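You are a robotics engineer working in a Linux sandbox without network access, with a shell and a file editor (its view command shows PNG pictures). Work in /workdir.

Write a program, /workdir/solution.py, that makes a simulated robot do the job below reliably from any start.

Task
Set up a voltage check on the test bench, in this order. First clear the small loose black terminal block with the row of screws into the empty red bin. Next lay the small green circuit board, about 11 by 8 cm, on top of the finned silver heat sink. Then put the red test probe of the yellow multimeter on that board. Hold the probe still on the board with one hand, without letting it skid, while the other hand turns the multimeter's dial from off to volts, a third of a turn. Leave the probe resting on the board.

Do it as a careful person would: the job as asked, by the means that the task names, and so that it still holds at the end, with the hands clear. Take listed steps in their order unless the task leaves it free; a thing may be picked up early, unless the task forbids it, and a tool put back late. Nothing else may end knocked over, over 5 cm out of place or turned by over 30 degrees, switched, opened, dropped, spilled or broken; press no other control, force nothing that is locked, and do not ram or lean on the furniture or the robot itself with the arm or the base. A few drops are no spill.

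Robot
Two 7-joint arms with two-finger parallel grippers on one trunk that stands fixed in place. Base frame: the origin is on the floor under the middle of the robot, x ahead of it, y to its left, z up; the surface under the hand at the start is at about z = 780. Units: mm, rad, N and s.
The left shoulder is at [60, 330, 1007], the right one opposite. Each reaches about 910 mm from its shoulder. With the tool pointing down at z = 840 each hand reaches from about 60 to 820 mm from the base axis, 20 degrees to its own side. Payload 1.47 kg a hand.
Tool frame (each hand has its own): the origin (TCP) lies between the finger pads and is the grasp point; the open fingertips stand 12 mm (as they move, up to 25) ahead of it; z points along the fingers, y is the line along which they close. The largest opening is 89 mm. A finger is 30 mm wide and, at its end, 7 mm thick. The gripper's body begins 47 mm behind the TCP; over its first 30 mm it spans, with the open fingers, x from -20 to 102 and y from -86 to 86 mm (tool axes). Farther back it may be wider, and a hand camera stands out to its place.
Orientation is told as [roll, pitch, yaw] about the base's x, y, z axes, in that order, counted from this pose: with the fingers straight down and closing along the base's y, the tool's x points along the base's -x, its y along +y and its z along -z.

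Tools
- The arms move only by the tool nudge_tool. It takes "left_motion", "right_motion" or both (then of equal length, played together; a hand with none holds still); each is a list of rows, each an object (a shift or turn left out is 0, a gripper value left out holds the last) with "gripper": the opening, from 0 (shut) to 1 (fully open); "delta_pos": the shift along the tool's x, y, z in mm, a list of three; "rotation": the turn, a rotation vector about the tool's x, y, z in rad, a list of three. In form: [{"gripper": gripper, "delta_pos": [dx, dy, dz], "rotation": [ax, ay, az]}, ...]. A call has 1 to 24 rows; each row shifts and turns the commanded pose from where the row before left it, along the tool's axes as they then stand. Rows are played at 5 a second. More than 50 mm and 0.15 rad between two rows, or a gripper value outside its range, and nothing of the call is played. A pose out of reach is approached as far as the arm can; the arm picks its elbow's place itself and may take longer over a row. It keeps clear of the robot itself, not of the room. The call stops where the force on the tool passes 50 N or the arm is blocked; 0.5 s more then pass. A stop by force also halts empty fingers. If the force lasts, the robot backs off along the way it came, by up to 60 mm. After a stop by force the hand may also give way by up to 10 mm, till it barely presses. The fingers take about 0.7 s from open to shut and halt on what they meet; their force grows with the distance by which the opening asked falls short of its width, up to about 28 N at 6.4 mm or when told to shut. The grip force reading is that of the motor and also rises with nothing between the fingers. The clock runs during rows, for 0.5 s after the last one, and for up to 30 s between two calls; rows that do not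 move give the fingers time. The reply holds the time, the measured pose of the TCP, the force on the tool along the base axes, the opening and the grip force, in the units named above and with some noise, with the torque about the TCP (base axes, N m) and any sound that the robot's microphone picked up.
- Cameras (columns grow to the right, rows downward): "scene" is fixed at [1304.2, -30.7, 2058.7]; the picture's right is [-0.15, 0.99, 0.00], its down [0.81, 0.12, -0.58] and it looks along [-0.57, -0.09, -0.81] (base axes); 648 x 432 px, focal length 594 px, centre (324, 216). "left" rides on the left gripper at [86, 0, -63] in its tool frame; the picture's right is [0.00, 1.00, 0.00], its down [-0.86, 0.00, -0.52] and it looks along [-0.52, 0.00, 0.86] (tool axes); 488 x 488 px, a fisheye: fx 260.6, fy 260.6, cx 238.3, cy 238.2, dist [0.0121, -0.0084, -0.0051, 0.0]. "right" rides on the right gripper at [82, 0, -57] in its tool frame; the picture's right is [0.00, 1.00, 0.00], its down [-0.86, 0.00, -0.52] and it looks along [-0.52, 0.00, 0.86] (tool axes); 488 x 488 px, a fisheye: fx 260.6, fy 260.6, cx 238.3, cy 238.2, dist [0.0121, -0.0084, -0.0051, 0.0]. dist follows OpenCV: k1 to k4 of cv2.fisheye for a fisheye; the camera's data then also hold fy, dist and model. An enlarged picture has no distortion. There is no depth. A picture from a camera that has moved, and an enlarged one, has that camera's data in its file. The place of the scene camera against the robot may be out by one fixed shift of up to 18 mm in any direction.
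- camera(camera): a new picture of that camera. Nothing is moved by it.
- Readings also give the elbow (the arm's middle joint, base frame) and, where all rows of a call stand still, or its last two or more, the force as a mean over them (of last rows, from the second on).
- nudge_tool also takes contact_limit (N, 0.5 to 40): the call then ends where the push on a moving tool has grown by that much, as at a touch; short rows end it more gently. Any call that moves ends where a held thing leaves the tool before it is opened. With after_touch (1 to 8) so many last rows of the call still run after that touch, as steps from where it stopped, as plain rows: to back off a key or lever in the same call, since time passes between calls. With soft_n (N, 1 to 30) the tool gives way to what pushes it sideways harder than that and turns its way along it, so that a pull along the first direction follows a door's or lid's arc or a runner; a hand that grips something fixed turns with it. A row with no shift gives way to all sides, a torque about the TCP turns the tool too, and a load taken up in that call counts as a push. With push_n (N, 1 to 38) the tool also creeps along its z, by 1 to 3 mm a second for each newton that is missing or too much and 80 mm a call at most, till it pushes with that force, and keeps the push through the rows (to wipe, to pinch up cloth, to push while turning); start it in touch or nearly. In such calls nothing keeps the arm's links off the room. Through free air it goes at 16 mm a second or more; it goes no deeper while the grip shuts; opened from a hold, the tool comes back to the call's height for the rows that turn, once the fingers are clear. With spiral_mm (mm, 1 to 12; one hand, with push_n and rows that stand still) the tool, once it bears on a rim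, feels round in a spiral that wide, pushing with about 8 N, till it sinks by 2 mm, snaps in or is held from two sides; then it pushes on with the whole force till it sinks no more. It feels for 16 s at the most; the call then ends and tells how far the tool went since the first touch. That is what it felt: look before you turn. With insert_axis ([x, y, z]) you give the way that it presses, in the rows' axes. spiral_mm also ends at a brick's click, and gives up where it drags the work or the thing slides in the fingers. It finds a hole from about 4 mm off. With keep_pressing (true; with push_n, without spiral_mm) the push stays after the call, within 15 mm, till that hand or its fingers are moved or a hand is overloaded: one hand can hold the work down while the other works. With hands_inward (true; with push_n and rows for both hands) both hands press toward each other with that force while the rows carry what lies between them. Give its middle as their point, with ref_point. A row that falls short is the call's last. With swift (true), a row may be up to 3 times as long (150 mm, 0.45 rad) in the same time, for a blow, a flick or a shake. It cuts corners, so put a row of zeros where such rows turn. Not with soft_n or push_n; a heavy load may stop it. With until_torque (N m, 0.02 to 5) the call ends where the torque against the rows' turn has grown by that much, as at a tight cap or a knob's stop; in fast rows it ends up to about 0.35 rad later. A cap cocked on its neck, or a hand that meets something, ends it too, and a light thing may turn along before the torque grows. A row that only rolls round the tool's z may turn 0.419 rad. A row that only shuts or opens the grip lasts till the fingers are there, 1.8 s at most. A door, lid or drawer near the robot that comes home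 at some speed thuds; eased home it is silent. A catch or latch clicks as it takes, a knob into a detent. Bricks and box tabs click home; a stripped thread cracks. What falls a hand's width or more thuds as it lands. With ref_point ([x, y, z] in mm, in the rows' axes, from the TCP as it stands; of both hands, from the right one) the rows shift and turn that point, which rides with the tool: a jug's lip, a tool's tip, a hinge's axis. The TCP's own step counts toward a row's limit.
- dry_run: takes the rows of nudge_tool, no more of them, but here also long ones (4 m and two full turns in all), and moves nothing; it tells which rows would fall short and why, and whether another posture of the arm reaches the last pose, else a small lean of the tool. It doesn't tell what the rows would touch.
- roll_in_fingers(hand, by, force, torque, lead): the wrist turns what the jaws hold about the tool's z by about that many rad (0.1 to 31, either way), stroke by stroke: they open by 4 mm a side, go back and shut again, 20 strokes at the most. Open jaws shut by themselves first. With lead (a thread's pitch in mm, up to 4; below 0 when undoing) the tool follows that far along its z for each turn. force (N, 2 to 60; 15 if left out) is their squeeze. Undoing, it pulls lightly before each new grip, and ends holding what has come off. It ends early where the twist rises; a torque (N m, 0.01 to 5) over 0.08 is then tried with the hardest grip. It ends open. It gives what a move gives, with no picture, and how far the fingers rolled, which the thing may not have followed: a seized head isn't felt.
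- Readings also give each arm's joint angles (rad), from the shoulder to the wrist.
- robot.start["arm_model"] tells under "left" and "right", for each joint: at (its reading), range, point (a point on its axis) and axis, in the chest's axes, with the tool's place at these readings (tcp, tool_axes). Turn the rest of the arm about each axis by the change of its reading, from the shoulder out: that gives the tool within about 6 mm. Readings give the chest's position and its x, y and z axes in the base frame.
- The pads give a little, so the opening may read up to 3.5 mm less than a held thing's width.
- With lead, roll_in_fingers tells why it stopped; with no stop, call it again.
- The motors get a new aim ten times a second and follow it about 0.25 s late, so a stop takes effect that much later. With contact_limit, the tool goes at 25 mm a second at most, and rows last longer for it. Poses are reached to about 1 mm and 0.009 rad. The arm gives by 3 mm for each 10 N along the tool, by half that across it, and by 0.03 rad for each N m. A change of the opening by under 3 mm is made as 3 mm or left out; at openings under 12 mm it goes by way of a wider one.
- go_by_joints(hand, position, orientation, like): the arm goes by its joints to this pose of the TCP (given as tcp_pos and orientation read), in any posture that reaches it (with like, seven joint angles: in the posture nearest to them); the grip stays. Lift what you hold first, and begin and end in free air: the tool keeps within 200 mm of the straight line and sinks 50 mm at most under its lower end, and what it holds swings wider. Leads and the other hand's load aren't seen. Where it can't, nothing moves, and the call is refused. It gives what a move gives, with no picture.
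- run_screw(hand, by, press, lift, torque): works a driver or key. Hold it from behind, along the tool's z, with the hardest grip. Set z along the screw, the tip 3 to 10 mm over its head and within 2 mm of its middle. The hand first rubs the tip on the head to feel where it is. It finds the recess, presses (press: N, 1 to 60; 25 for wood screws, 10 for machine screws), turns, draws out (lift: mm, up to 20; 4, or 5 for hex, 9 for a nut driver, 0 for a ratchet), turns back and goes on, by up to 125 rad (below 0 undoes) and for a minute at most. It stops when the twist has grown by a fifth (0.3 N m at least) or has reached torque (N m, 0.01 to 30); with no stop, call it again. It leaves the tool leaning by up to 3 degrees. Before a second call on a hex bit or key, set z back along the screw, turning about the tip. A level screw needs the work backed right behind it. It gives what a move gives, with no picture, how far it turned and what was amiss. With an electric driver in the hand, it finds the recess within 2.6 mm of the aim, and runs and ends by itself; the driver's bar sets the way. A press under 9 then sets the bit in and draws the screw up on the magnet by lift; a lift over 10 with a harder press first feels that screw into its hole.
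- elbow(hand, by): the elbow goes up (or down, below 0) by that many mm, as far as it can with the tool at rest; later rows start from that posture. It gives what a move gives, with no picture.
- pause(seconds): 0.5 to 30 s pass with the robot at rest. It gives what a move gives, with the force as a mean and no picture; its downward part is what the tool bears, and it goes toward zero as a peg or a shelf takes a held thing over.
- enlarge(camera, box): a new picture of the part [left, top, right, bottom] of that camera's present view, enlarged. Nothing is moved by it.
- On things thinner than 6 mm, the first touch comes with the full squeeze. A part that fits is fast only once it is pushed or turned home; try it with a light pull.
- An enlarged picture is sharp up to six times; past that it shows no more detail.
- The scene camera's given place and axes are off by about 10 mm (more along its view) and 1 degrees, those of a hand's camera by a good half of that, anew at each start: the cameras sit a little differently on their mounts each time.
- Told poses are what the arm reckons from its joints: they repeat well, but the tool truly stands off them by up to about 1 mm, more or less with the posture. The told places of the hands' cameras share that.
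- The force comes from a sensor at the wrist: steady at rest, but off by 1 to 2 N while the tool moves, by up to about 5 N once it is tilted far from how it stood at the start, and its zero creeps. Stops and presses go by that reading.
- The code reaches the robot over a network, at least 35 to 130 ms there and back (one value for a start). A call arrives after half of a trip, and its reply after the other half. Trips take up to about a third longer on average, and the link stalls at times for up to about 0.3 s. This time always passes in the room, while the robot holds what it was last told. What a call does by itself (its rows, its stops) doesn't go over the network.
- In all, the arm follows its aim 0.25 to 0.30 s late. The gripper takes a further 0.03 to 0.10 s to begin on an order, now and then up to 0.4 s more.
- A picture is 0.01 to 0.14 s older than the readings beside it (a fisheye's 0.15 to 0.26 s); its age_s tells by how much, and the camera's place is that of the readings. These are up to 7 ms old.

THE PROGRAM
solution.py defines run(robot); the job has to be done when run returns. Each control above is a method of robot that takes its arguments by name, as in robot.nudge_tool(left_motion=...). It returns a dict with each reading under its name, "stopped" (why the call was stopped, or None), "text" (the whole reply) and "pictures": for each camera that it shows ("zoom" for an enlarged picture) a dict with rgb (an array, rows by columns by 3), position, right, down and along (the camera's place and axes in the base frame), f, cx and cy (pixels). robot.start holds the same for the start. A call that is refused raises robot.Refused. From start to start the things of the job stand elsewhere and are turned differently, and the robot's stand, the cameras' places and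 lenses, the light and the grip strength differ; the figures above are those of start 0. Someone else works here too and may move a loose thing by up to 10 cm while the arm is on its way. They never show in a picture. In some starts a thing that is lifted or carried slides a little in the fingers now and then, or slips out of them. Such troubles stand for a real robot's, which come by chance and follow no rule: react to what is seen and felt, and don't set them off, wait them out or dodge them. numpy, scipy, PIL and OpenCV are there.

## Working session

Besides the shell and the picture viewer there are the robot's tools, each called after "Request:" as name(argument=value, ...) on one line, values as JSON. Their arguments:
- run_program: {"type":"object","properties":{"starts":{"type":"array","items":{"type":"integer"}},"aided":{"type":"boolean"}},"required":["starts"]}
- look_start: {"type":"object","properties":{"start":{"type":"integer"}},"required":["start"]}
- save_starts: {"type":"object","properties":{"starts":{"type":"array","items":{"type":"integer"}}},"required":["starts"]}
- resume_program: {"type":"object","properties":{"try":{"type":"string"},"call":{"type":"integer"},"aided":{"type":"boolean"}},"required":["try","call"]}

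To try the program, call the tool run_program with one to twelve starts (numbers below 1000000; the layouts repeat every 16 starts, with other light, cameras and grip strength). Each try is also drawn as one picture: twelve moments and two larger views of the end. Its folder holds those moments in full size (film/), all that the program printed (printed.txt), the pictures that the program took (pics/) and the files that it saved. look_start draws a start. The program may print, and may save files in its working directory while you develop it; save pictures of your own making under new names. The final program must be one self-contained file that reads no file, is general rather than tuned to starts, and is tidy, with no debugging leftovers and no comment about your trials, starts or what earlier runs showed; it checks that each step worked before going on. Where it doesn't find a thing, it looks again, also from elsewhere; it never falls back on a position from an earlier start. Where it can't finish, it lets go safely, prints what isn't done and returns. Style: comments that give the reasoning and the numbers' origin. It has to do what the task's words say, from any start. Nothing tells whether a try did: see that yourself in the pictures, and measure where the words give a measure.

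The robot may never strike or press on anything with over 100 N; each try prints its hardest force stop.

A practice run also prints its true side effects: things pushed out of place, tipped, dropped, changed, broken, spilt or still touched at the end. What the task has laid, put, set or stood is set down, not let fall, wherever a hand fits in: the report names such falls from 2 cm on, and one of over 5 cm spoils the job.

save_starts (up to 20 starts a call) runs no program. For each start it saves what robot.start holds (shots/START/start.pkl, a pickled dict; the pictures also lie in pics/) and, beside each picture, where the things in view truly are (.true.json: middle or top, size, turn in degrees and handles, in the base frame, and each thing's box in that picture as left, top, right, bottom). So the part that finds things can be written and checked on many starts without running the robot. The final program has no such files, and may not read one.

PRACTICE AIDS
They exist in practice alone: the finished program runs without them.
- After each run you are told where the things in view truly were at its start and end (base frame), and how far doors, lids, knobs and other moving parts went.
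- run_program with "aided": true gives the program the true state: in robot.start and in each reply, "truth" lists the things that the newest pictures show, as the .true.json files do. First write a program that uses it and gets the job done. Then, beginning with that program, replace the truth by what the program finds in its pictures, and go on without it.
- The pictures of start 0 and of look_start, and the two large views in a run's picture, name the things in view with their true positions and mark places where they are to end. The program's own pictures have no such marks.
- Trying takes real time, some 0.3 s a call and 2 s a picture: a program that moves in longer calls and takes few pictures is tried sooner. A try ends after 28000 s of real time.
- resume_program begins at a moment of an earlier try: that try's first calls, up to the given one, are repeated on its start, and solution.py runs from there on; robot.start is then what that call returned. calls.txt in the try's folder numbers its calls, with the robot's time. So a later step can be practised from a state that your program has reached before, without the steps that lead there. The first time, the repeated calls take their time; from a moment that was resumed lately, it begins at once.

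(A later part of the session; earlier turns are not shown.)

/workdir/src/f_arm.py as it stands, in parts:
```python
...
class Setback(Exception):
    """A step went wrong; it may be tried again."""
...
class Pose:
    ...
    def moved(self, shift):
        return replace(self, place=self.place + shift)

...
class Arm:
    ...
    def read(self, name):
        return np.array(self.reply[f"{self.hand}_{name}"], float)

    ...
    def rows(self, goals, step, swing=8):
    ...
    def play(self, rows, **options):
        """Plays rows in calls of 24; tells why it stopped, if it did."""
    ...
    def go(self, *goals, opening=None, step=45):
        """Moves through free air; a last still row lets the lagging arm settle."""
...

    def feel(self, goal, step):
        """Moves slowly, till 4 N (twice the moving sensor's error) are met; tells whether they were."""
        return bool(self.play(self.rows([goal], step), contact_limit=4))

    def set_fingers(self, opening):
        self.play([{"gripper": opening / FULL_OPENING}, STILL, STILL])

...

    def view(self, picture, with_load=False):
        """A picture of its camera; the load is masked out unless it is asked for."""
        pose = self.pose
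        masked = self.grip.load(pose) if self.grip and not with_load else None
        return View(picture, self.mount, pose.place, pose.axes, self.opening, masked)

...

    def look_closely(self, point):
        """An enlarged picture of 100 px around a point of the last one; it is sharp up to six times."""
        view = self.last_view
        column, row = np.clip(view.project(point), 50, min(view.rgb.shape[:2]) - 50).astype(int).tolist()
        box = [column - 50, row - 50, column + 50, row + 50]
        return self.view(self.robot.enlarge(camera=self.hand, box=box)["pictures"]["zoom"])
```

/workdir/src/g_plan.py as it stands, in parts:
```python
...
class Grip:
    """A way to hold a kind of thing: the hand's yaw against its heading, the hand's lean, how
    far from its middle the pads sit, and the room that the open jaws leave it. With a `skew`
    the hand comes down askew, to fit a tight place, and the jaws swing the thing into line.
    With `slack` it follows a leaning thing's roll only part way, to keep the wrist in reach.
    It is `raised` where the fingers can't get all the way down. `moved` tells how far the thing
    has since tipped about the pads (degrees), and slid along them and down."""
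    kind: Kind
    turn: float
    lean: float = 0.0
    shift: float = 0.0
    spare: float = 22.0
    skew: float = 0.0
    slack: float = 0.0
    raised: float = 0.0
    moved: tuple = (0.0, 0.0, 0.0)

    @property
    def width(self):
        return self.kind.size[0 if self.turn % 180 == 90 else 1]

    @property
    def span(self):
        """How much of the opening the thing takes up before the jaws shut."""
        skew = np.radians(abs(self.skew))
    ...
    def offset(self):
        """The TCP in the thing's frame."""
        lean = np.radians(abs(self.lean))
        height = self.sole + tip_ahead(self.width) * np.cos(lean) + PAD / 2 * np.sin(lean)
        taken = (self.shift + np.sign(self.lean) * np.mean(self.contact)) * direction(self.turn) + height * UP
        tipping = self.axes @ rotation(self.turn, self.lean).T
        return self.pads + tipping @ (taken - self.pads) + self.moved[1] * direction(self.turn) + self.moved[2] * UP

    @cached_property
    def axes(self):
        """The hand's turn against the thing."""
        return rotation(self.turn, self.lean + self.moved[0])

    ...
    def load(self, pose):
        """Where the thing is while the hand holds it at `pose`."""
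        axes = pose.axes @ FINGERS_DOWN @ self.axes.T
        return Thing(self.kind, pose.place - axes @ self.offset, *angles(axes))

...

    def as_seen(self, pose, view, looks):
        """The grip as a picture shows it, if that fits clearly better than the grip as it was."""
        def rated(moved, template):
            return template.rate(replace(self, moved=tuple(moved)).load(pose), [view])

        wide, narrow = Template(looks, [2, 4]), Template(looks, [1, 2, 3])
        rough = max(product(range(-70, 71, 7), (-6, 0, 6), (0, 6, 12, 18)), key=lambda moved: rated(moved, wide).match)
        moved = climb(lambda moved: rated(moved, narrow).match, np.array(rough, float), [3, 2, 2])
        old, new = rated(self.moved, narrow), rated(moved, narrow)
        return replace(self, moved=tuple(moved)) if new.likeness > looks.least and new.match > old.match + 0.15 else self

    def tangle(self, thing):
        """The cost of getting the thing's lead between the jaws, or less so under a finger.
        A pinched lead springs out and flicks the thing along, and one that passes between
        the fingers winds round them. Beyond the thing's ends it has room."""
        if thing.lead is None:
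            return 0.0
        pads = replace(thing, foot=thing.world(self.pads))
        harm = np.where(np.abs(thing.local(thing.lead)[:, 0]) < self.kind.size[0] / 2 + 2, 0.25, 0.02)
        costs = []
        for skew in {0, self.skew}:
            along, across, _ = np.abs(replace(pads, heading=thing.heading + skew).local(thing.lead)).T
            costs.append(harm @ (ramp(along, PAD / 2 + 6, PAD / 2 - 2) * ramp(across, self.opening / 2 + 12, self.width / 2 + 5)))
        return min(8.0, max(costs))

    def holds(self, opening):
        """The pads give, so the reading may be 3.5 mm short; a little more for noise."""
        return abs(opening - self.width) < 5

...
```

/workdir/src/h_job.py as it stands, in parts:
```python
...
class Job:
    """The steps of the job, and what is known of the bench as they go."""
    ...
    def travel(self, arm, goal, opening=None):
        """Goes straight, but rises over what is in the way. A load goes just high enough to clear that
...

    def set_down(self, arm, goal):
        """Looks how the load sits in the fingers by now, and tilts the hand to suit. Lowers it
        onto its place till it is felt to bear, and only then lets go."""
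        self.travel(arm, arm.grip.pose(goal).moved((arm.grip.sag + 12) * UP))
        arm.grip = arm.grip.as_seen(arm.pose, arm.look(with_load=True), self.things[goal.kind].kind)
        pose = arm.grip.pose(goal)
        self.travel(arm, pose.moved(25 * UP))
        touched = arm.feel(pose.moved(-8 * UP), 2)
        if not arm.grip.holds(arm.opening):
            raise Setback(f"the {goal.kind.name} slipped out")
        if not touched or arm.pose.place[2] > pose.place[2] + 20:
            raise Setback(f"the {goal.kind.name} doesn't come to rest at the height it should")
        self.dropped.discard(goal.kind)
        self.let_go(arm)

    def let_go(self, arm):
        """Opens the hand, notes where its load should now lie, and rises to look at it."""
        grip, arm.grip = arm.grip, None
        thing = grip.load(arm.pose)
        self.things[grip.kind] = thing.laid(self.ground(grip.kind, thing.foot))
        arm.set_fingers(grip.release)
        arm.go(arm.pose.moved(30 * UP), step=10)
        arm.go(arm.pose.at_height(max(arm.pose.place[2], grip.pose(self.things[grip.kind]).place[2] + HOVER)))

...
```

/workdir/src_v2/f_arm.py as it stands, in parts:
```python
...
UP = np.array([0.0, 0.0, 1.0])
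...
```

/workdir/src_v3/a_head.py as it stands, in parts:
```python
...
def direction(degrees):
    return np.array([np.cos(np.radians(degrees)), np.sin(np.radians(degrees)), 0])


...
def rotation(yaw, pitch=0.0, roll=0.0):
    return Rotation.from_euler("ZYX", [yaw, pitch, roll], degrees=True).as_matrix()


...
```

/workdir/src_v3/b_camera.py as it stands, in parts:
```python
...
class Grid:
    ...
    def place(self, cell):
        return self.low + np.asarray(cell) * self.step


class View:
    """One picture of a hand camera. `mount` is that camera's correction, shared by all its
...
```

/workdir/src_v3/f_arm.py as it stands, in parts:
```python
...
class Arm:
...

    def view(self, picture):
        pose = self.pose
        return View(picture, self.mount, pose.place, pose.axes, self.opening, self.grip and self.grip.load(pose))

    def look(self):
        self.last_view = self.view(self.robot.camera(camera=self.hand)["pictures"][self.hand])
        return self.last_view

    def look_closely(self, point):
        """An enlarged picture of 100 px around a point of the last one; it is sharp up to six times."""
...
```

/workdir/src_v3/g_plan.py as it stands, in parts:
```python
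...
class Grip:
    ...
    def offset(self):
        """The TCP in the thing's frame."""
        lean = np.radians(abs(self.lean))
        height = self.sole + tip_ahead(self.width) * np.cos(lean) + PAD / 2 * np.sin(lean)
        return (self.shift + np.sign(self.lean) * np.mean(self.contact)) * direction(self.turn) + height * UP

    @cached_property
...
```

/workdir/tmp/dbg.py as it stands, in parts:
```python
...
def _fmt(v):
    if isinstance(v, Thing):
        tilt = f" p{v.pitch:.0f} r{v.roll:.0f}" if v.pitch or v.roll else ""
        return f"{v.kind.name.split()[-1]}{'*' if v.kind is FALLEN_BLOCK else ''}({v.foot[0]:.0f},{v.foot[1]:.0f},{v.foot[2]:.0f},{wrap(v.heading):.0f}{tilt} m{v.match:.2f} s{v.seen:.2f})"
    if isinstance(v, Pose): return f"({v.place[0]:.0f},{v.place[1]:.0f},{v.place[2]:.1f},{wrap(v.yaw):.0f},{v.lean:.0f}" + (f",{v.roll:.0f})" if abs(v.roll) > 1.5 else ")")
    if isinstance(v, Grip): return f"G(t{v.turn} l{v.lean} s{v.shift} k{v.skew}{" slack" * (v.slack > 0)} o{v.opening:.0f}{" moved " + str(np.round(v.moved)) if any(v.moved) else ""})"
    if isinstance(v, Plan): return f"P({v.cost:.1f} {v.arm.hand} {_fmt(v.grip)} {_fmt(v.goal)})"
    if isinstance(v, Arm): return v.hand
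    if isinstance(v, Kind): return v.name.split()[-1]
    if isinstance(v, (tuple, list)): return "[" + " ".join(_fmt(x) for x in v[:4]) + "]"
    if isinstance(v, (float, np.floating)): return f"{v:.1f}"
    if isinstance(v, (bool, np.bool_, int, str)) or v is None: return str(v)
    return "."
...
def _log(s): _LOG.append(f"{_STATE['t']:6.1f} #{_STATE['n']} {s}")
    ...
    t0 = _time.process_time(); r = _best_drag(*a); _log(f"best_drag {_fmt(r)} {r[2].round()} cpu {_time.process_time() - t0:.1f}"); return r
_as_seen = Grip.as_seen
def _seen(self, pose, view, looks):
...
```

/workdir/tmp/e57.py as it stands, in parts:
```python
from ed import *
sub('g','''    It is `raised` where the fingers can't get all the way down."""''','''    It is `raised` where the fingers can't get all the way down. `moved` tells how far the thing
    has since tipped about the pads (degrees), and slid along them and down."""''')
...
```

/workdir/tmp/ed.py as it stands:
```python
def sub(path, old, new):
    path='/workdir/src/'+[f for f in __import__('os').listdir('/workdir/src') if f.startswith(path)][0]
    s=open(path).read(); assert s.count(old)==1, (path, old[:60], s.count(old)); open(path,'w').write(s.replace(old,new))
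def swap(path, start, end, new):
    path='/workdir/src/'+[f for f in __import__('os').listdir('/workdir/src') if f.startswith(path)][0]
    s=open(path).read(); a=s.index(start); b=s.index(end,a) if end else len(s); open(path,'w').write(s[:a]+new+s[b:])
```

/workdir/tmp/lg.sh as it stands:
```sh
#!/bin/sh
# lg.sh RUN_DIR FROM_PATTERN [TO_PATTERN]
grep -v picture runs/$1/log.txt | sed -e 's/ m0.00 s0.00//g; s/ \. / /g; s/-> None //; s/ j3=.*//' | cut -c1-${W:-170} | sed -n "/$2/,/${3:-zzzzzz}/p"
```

```bash
cd /workdir && grep -h 'feel \[.* 2\] -> True' runs/023*/log.txt | cut -c1-170 | head -30; grep -h -A1 'feel \[.* 2\] -> True' runs/023_start139/log.txt | cut -c1-170
```

```text
  83.7 #35 feel [(530,-373,807.9,90,17) 2] -> True right at (531,-373,816.3,90,17) o29.9 F[-0.1  0.8  0.5] j3=-0.8
 115.7 #54 feel [(550,-99,829.1,90,-0) 2] -> True right at (550,-98,841.9,90,-0) o74.8 F[0.4 0.4 0.2] j3=-0.7
 149.8 #72 feel [(553,-102,855.8,-55,-0) 2] -> True right at (554,-101,863.9,-55,-0) o12.8 F[0.1 0.4 0.5] j3=-0.5
  76.5 #35 feel [(633,-536,803.0,-131,24) 2] -> True right at (633,-535,810.1,-131,24) o70.0 F[ 0.4 -0.2  0.4] j3=0.1
 107.9 #54 feel [(451,-241,829.1,-140,-0) 2] -> True right at (451,-241,837.1,-140,0) o75.2 F[-0.1 -0.5  0.9] j3=0.3
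 150.6 #74 feel [(440,-201,859.8,105,24) 2] -> True right at (440,-201,869.9,105,24) o12.8 F[ 0.  -0.3  0.7] j3=-0.1
 176.7 #83 feel [(495,-585,806.8,-150,10) 2] -> True right at (495,-585,811.2,-150,10) o29.9 F[ 0.6 -0.1  0.2] j3=-0.3
 206.6 #102 feel [(445,-229,829.1,-147,-0) 2] -> True right at (446,-229,837.8,-146,0) o75.2 F[ 0.5  0.1 -0.1] j3=-0.0
  77.3 #35 feel [(480,-483,802.0,139,17) 2] -> True right at (481,-484,810.2,139,17) o70.0 F[-0.5  0.2 -0.2] j3=-0.7
 106.6 #54 feel [(426,-170,829.1,-112,-0) 2] -> True right at (426,-169,842.4,-111,0) o74.9 F[-0.7  0.3 -0.6] j3=-0.2
 139.0 #73 feel [(422,-162,855.8,112,-0) 2] -> True right at (422,-162,864.8,112,-0) o13.3 F[-0.5  0.  -0.3] j3=-0.3
 205.0 #91 feel [(486,-389,807.9,-60,17) 2] -> True right at (487,-389,815.3,-60,17) o30.0 F[-0.9  0.2  1. ] j3=-0.4
 236.5 #110 feel [(393,-145,829.1,98,-0) 2] -> True right at (393,-145,849.3,98,-0) o74.8 F[-0.5 -0.2  0.4] j3=-0.7
 270.4 #128 feel [(392,-136,855.8,-75,-0) 2] -> True right at (392,-137,864.1,-75,-0) o12.8 F[-0.4  0.3  0.6] j3=-0.8
  81.6 #35 feel [(510,-536,803.0,124,24) 2] -> True right at (510,-537,819.7,124,24) o70.0 F[0.1 0.1 0.8] j3=-0.9
 110.4 #54 feel [(470,-291,829.1,176,-0) 2] -> True right at (470,-291,837.6,176,0) o74.8 F[-0.2  0.4  0.5] j3=-0.7
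 141.5 #72 feel [(467,-285,855.8,-73,-0) 2] -> True right at (467,-284,877.5,-73,0) o12.8 F[0.  0.3 0.7] j3=-0.9
  80.6 #35 feel [(508,-580,807.9,97,17) 2] -> True right at (509,-579,815.9,97,17) o30.0 F[-0.5 -0.2  0.9] j3=-0.8
 110.1 #54 feel [(504,-210,829.1,-92,-0) 2] -> True right at (504,-210,843.3,-92,-0) o74.8 F[0.8 0.4 0.8] j3=-0.2
 142.7 #73 feel [(528,-245,855.8,124,-0) 2] -> True right at (530,-245,864.6,125,-0) o13.2 F[0.2 0.5 0.7] j3=-0.1
  84.3 #35 feel [(530,-373,807.9,90,17) 2] -> True right at (529,-372,816.4,90,17) o29.9 F[ 0.3  0.2 -0.3] j3=-0.8
 199.7 #92 feel [(550,-94,831.4,-90,-10) 2] -> True right at (552,-94,846.0,-90,-10) o74.9 F[ 0.3 -0.1  0.5] j3=0.1
 238.3 #116 feel [(620,-86,855.8,-46,-0) 2] -> True right at (620,-87,859.0,-46,-0) o13.3 F[ 1.4 -0.6  1.5] j3=0.1
 275.5 #140 feel [(548,-20,829.1,-46,-0) 2] -> True right at (547,-19,837.6,-46,0) o74.9 F[0.5 0.  0.7] j3=0.2
 311.0 #159 feel [(543,-16,855.8,134,-0) 2] -> True right at (544,-16,865.2,133,0) o13.3 F[0.4 0.  0.9] j3=-0.4
  76.5 #35 feel [(633,-536,803.0,-131,24) 2] -> True right at (633,-535,810.1,-131,24) o70.0 F[ 0.4 -0.2  0.4] j3=0.1
  77.9 #36 set_fingers [88.8] -> None right at (633,-535,810.1,-131,24) o88.8 F[0.2 0.  0. ] j3=0.1
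--
 107.9 #54 feel [(451,-241,829.1,-140,-0) 2] -> True right at (451,-241,837.1,-140,0) o75.2 F[-0.1 -0.5  0.9] j3=0.3
 109.3 #55 set_fingers [88.8] -> None right at (451,-241,836.9,-140,0) o88.8 F[ 0.1 -0.2  0.3] j3=0.3
--
 150.6 #74 feel [(440,-201,859.8,105,24) 2] -> True right at (440,-201,869.9,105,24) o12.8 F[ 0.  -0.3  0.7] j3=-0.1
 152.2 #75 set_fingers [36] -> None right at (440,-201,869.7,105,24) o36.0 F[-0.2 -0.2  0.1] j3=-0.1
```

```bash
cd /workdir && W=170 tmp/lg.sh 023_start146 'plan_move \[probe' | head -50
```

```text
 203.9 #97 plan_move [probe [left right]] -> [P(0.9 right G(t0 l0 s12 k0 o36) probe(548,-90,836,-55)) True] 
 208.9 #99 find [probe right] -> probe(458,-140,780,-123 m0.84 s1.00) TRUE [451, -150, 787] -123
 208.9 #100 plan_move [probe [right]] -> [P(0.9 right G(t0 l0 s12 k0 o36) probe(548,-90,836,-55)) True] 
 208.9 #100 drag_clear [right probe] -> False 
 213.0 #102 confirm [probe right] -> True probe(457,-141,780,58 m0.79 s1.00)
 217.3 #104 feel [(451,-152,807.8,-122,-0) 4] -> False right at (451,-151,806.9,-122,-1) o35.6 F[0.7 0.  0.5]
 219.0 #105 set_fingers [0] right at (451,-151,807.2,-122,-0) o13.3 F[0.4 0.3 0.3]
 220.2 #106 lift [right] 
 224.0 #108 confirm [board right] -> False board(561,-78,816,-139 m0.10 s0.68)
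 224.0 #109 find [board right] -> board(601,-91,816,-53 m0.92 s0.97) TRUE [601, -89, 826] -52
 227.7 #111 confirm [board right] -> False board(675,-116,816,-19 m0.08 s0.94)
 227.7 #112 find [board right] -> board(615,-83,816,-39 m0.79 s0.84) TRUE [615, -81, 826] -38
 230.9 #114 confirm [board right] -> True board(676,-115,816,-16 m0.06 s0.77)
 230.9 #114 aim [right board probe(548,-90,836,-55)] -> probe(611,-78,836,-46) 
 238.3 #116 feel [(620,-86,855.8,-46,-0) 2] -> True right at (620,-87,859.0,-46,-0) o13.3 F[ 1.4 -0.6  1.5]
 239.9 #117 set_fingers [36] right at (619,-87,858.8,-46,-0) o36.0 F[0.1 0.1 0.3]
 242.7 #120 find [board right] -> board(552,-15,816,-42 m0.95 s1.00) TRUE [552, -14, 826] -41
 242.7 #121 find [probe right] -> probe(628,-95,780,-43 m0.85 s1.00) TRUE [526, 63, 787] -117
 242.7 #122 plan_move [board [left right]] -> [P(0.8 right G(t0 l0 s0 k0 o89) board(550,-96,816,-90)) True] 
 247.7 #124 find [board right] -> board(551,-14,816,-41 m0.86 s1.00) TRUE [552, -14, 826] -41
 247.7 #125 plan_move [board [right]] -> [P(0.8 right G(t0 l0 s0 k0 o89) board(550,-96,816,-90)) True] 
 247.7 #125 drag_clear [right board] -> False 
 251.2 #127 confirm [board right] -> True board(533,36,816,-38 m0.03 s1.00)
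 255.9 #129 feel [(551,-14,837.1,-41,-0) 4] -> False right at (550,-14,837.2,-41,0) o88.9 F[0.3 0.1 0.3]
 257.6 #130 set_fingers [0] right at (550,-14,837.6,-41,0) o74.9 F[ 0.3 -0.1  0.6]
 258.8 #131 lift [right] 
 262.0 #133 confirm [sink right] -> False sink(520,-191,780,0 m0.00 s0.04)
 265.6 #136 find [sink right] -> sink(549,-21,780,134 m0.56 s0.57) TRUE [548, -19, 798] 44
 268.8 #138 confirm [sink right] -> True sink(519,10,780,134 m0.20 s0.43)
 268.8 #138 aim [right sink board(550,-96,816,-90)] -> board(548,-20,816,-46) 
 275.5 #140 feel [(548,-20,829.1,-46,-0) 2] -> True right at (547,-19,837.6,-46,0) o74.9 F[0.5 0.  0.7]
 276.9 #141 set_fingers [88.8] right at (547,-19,837.6,-46,0) o88.9 F[ 0.4 -0.2  0.3]
 279.6 #144 find [board right] -> board(547,-20,816,-46 m0.86 s1.00) TRUE [548, -20, 826] -46
 279.6 #145 plan_move [probe [left right]] -> [P(0.3 right G(t0 l0 s0 k0 o36) probe(543,-15,836,-46)) True] 
 284.0 #147 find [probe right] -> probe(629,-95,780,-43 m0.86 s1.00) TRUE [526, 63, 787] -117
 284.0 #148 plan_move [probe [right]] -> [P(0.3 right G(t180 l0 s0 k0 o36) probe(543,-15,836,-46)) True] 
 284.0 #148 drag_clear [right probe] -> False 
 292.9 #151 confirm [probe right] -> True probe(598,-68,780,-38 m0.22 s1.00)
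 297.1 #153 feel [(628,-95,807.8,137,-0) 4] -> False right at (628,-96,808.0,137,-0) o36.0 F[0.  0.  0.6]
 298.8 #154 set_fingers [0] right at (628,-96,808.3,137,-0) o13.0 F[ 0.1 -0.1  0.9]
 300.0 #155 lift [right] 
 304.0 #157 confirm [board right] -> True board(511,-10,816,-126 m0.10 s1.00)
 304.0 #157 aim [right board probe(543,-15,836,-46)] -> probe(543,-16,836,-46) 
 311.0 #159 feel [(543,-16,855.8,134,-0) 2] -> True right at (544,-16,865.2,133,0) o13.3 F[0.4 0.  0.9]
 312.4 #160 set_fingers [36] right at (543,-16,865.0,133,0) o36.0 F[ 0.1 -0.1  0.4]
 315.2 #163 find [board right] -> board(549,-22,816,-46 m0.74 s1.00) TRUE [548, -20, 826] -46
 315.2 #164 find [probe right] -> probe(543,-15,836,-47 m0.78 s1.00) TRUE [526, 63, 787] -117
 318.8 #166 find [probe right] -> probe(542,-15,836,-47 m0.79 s1.00) TRUE [526, 63, 787] -117
 321.8 #168 confirm [probe right] -> True probe(516,13,836,-47 m0.15 s1.00)
 326.1 #170 feel [(543,-16,863.8,133,-0) 4] -> False right at (543,-16,863.8,133,0) o36.0 F[ 0.  -0.1  0.4]
```

```bash
cd /workdir && cat > tmp/e58.py <<'EOF'
import sys; sys.path.insert(0,'/workdir/tmp')
from ed import *
swap('g','    def as_seen(self','    def tangle(self','')
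sub('g',''' It is `raised` where the fingers can't get all the way down. `moved` tells how far the thing
    has since tipped about the pads (degrees), and slid along them and down."""''',''' It is `raised` where the fingers can't get all the way down."""''')
sub('g','''    moved: tuple = (0.0, 0.0, 0.0)
''','')
sub('g','''        taken = (self.shift + np.sign(self.lean) * np.mean(self.contact)) * direction(self.turn) + height * UP
        tipping = self.axes @ rotation(self.turn, self.lean).T
        return self.pads + tipping @ (taken - self.pads) + self.moved[1] * direction(self.turn) + self.moved[2] * UP
''','''        return (self.shift + np.sign(self.lean) * np.mean(self.contact)) * direction(self.turn) + height * UP
''')
sub('g','rotation(self.turn, self.lean + self.moved[0])','rotation(self.turn, self.lean)')
swap('f','    def view(self, picture, with_load','    def look_closely','''    def view(self, picture):
        pose = self.pose
        return View(picture, self.mount, pose.place, pose.axes, self.opening, self.grip and self.grip.load(pose))

    def look(self):
        self.last_view = self.view(self.robot.camera(camera=self.hand)["pictures"][self.hand])
        return self.last_view

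''')
swap('f','    def feel(self','    def set_fingers','''    def feel(self, goal, step, force=4):
        """Moves slowly till that force is met, and tells whether it was. 4 N are twice the moving sensor's error."""
        return bool(self.play(self.rows([goal], step), contact_limit=force))

''')
swap('h','    def set_down(self','    def let_go','''    def set_down(self, arm, goal):
        """Lowers the load onto its place till it is felt to bear, and only then lets go. One that has
        tipped in the fingers is felt early, with one end; a firmer push brings it level again."""
        pose = arm.grip.pose(goal)
        self.travel(arm, pose.moved((arm.grip.sag + 12) * UP))
        touched = arm.feel(pose.moved(16 * UP), 4) or arm.feel(pose.moved(-8 * UP), 2)
        if arm.pose.place[2] > pose.place[2] + 10:
            touched = arm.feel(pose.moved(-8 * UP), 2, force=10)
        if not arm.grip.holds(arm.opening):
            raise Setback(f"the {goal.kind.name} slipped out")
        if not touched or arm.pose.place[2] > pose.place[2] + 22:  # it can't slide farther than the pads are long
            raise Setback(f"the {goal.kind.name} doesn't come to rest at the height it should")
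        self.dropped.discard(goal.kind)
        self.let_go(arm)

''')
s=open('/workdir/tmp/dbg.py').read()
s=s[:s.index('_as_seen = Grip.as_seen')]
s=s.replace('''{" moved " + str(np.round(v.moved)) if any(v.moved) else ""}''','')
s+='''_set_down = Job.set_down
def _down(self, arm, goal):
    _log(f"set_down {_fmt(goal)} {_fmt(arm.grip)} sag {arm.grip.sag:.0f} z {arm.grip.pose(goal).place[2]:.1f}"); return _set_down(self, arm, goal)
Job.set_down = _down
'''
open('/workdir/tmp/dbg.py','w').write(s)
EOF
python3 tmp/e58.py && grep -n 'moved\b[^(]' src/*.py | head; ./build.sh dbg && python3 -c "import solution" && grep -n "look_closely" -A8 src/f_arm.py
```

```text
src/h_job.py:39:    """Where to seek a thing that was at this place: someone may have moved it by 100 mm."""
src/h_job.py:321:        """Stops above the goal and checks that its base hasn't moved. The board would hide the sink,
src/h_job.py:340:        raise Setback(f"the {base.name} was moved to where this grip can't follow")
src/h_job.py:349:            moved = np.linalg.norm(self.find(kind, arm).foot - old.foot) > 15
src/h_job.py:350:            plan, direct = self.plan_move(kind, goals, self.arms if moved else [arm])
src/h_job.py:351:            if not moved:
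170:    def look_closely(self, point):
171-        """An enlarged picture of 100 px around a point of the last one; it is sharp up to six times."""
172-        view = self.last_view
173-        column, row = np.clip(view.project(point), 50, min(view.rgb.shape[:2]) - 50).astype(int).tolist()
174-        box = [column - 50, row - 50, column + 50, row + 50]
175-        return self.view(self.robot.enlarge(camera=self.hand, box=box)["pictures"]["zoom"])
```

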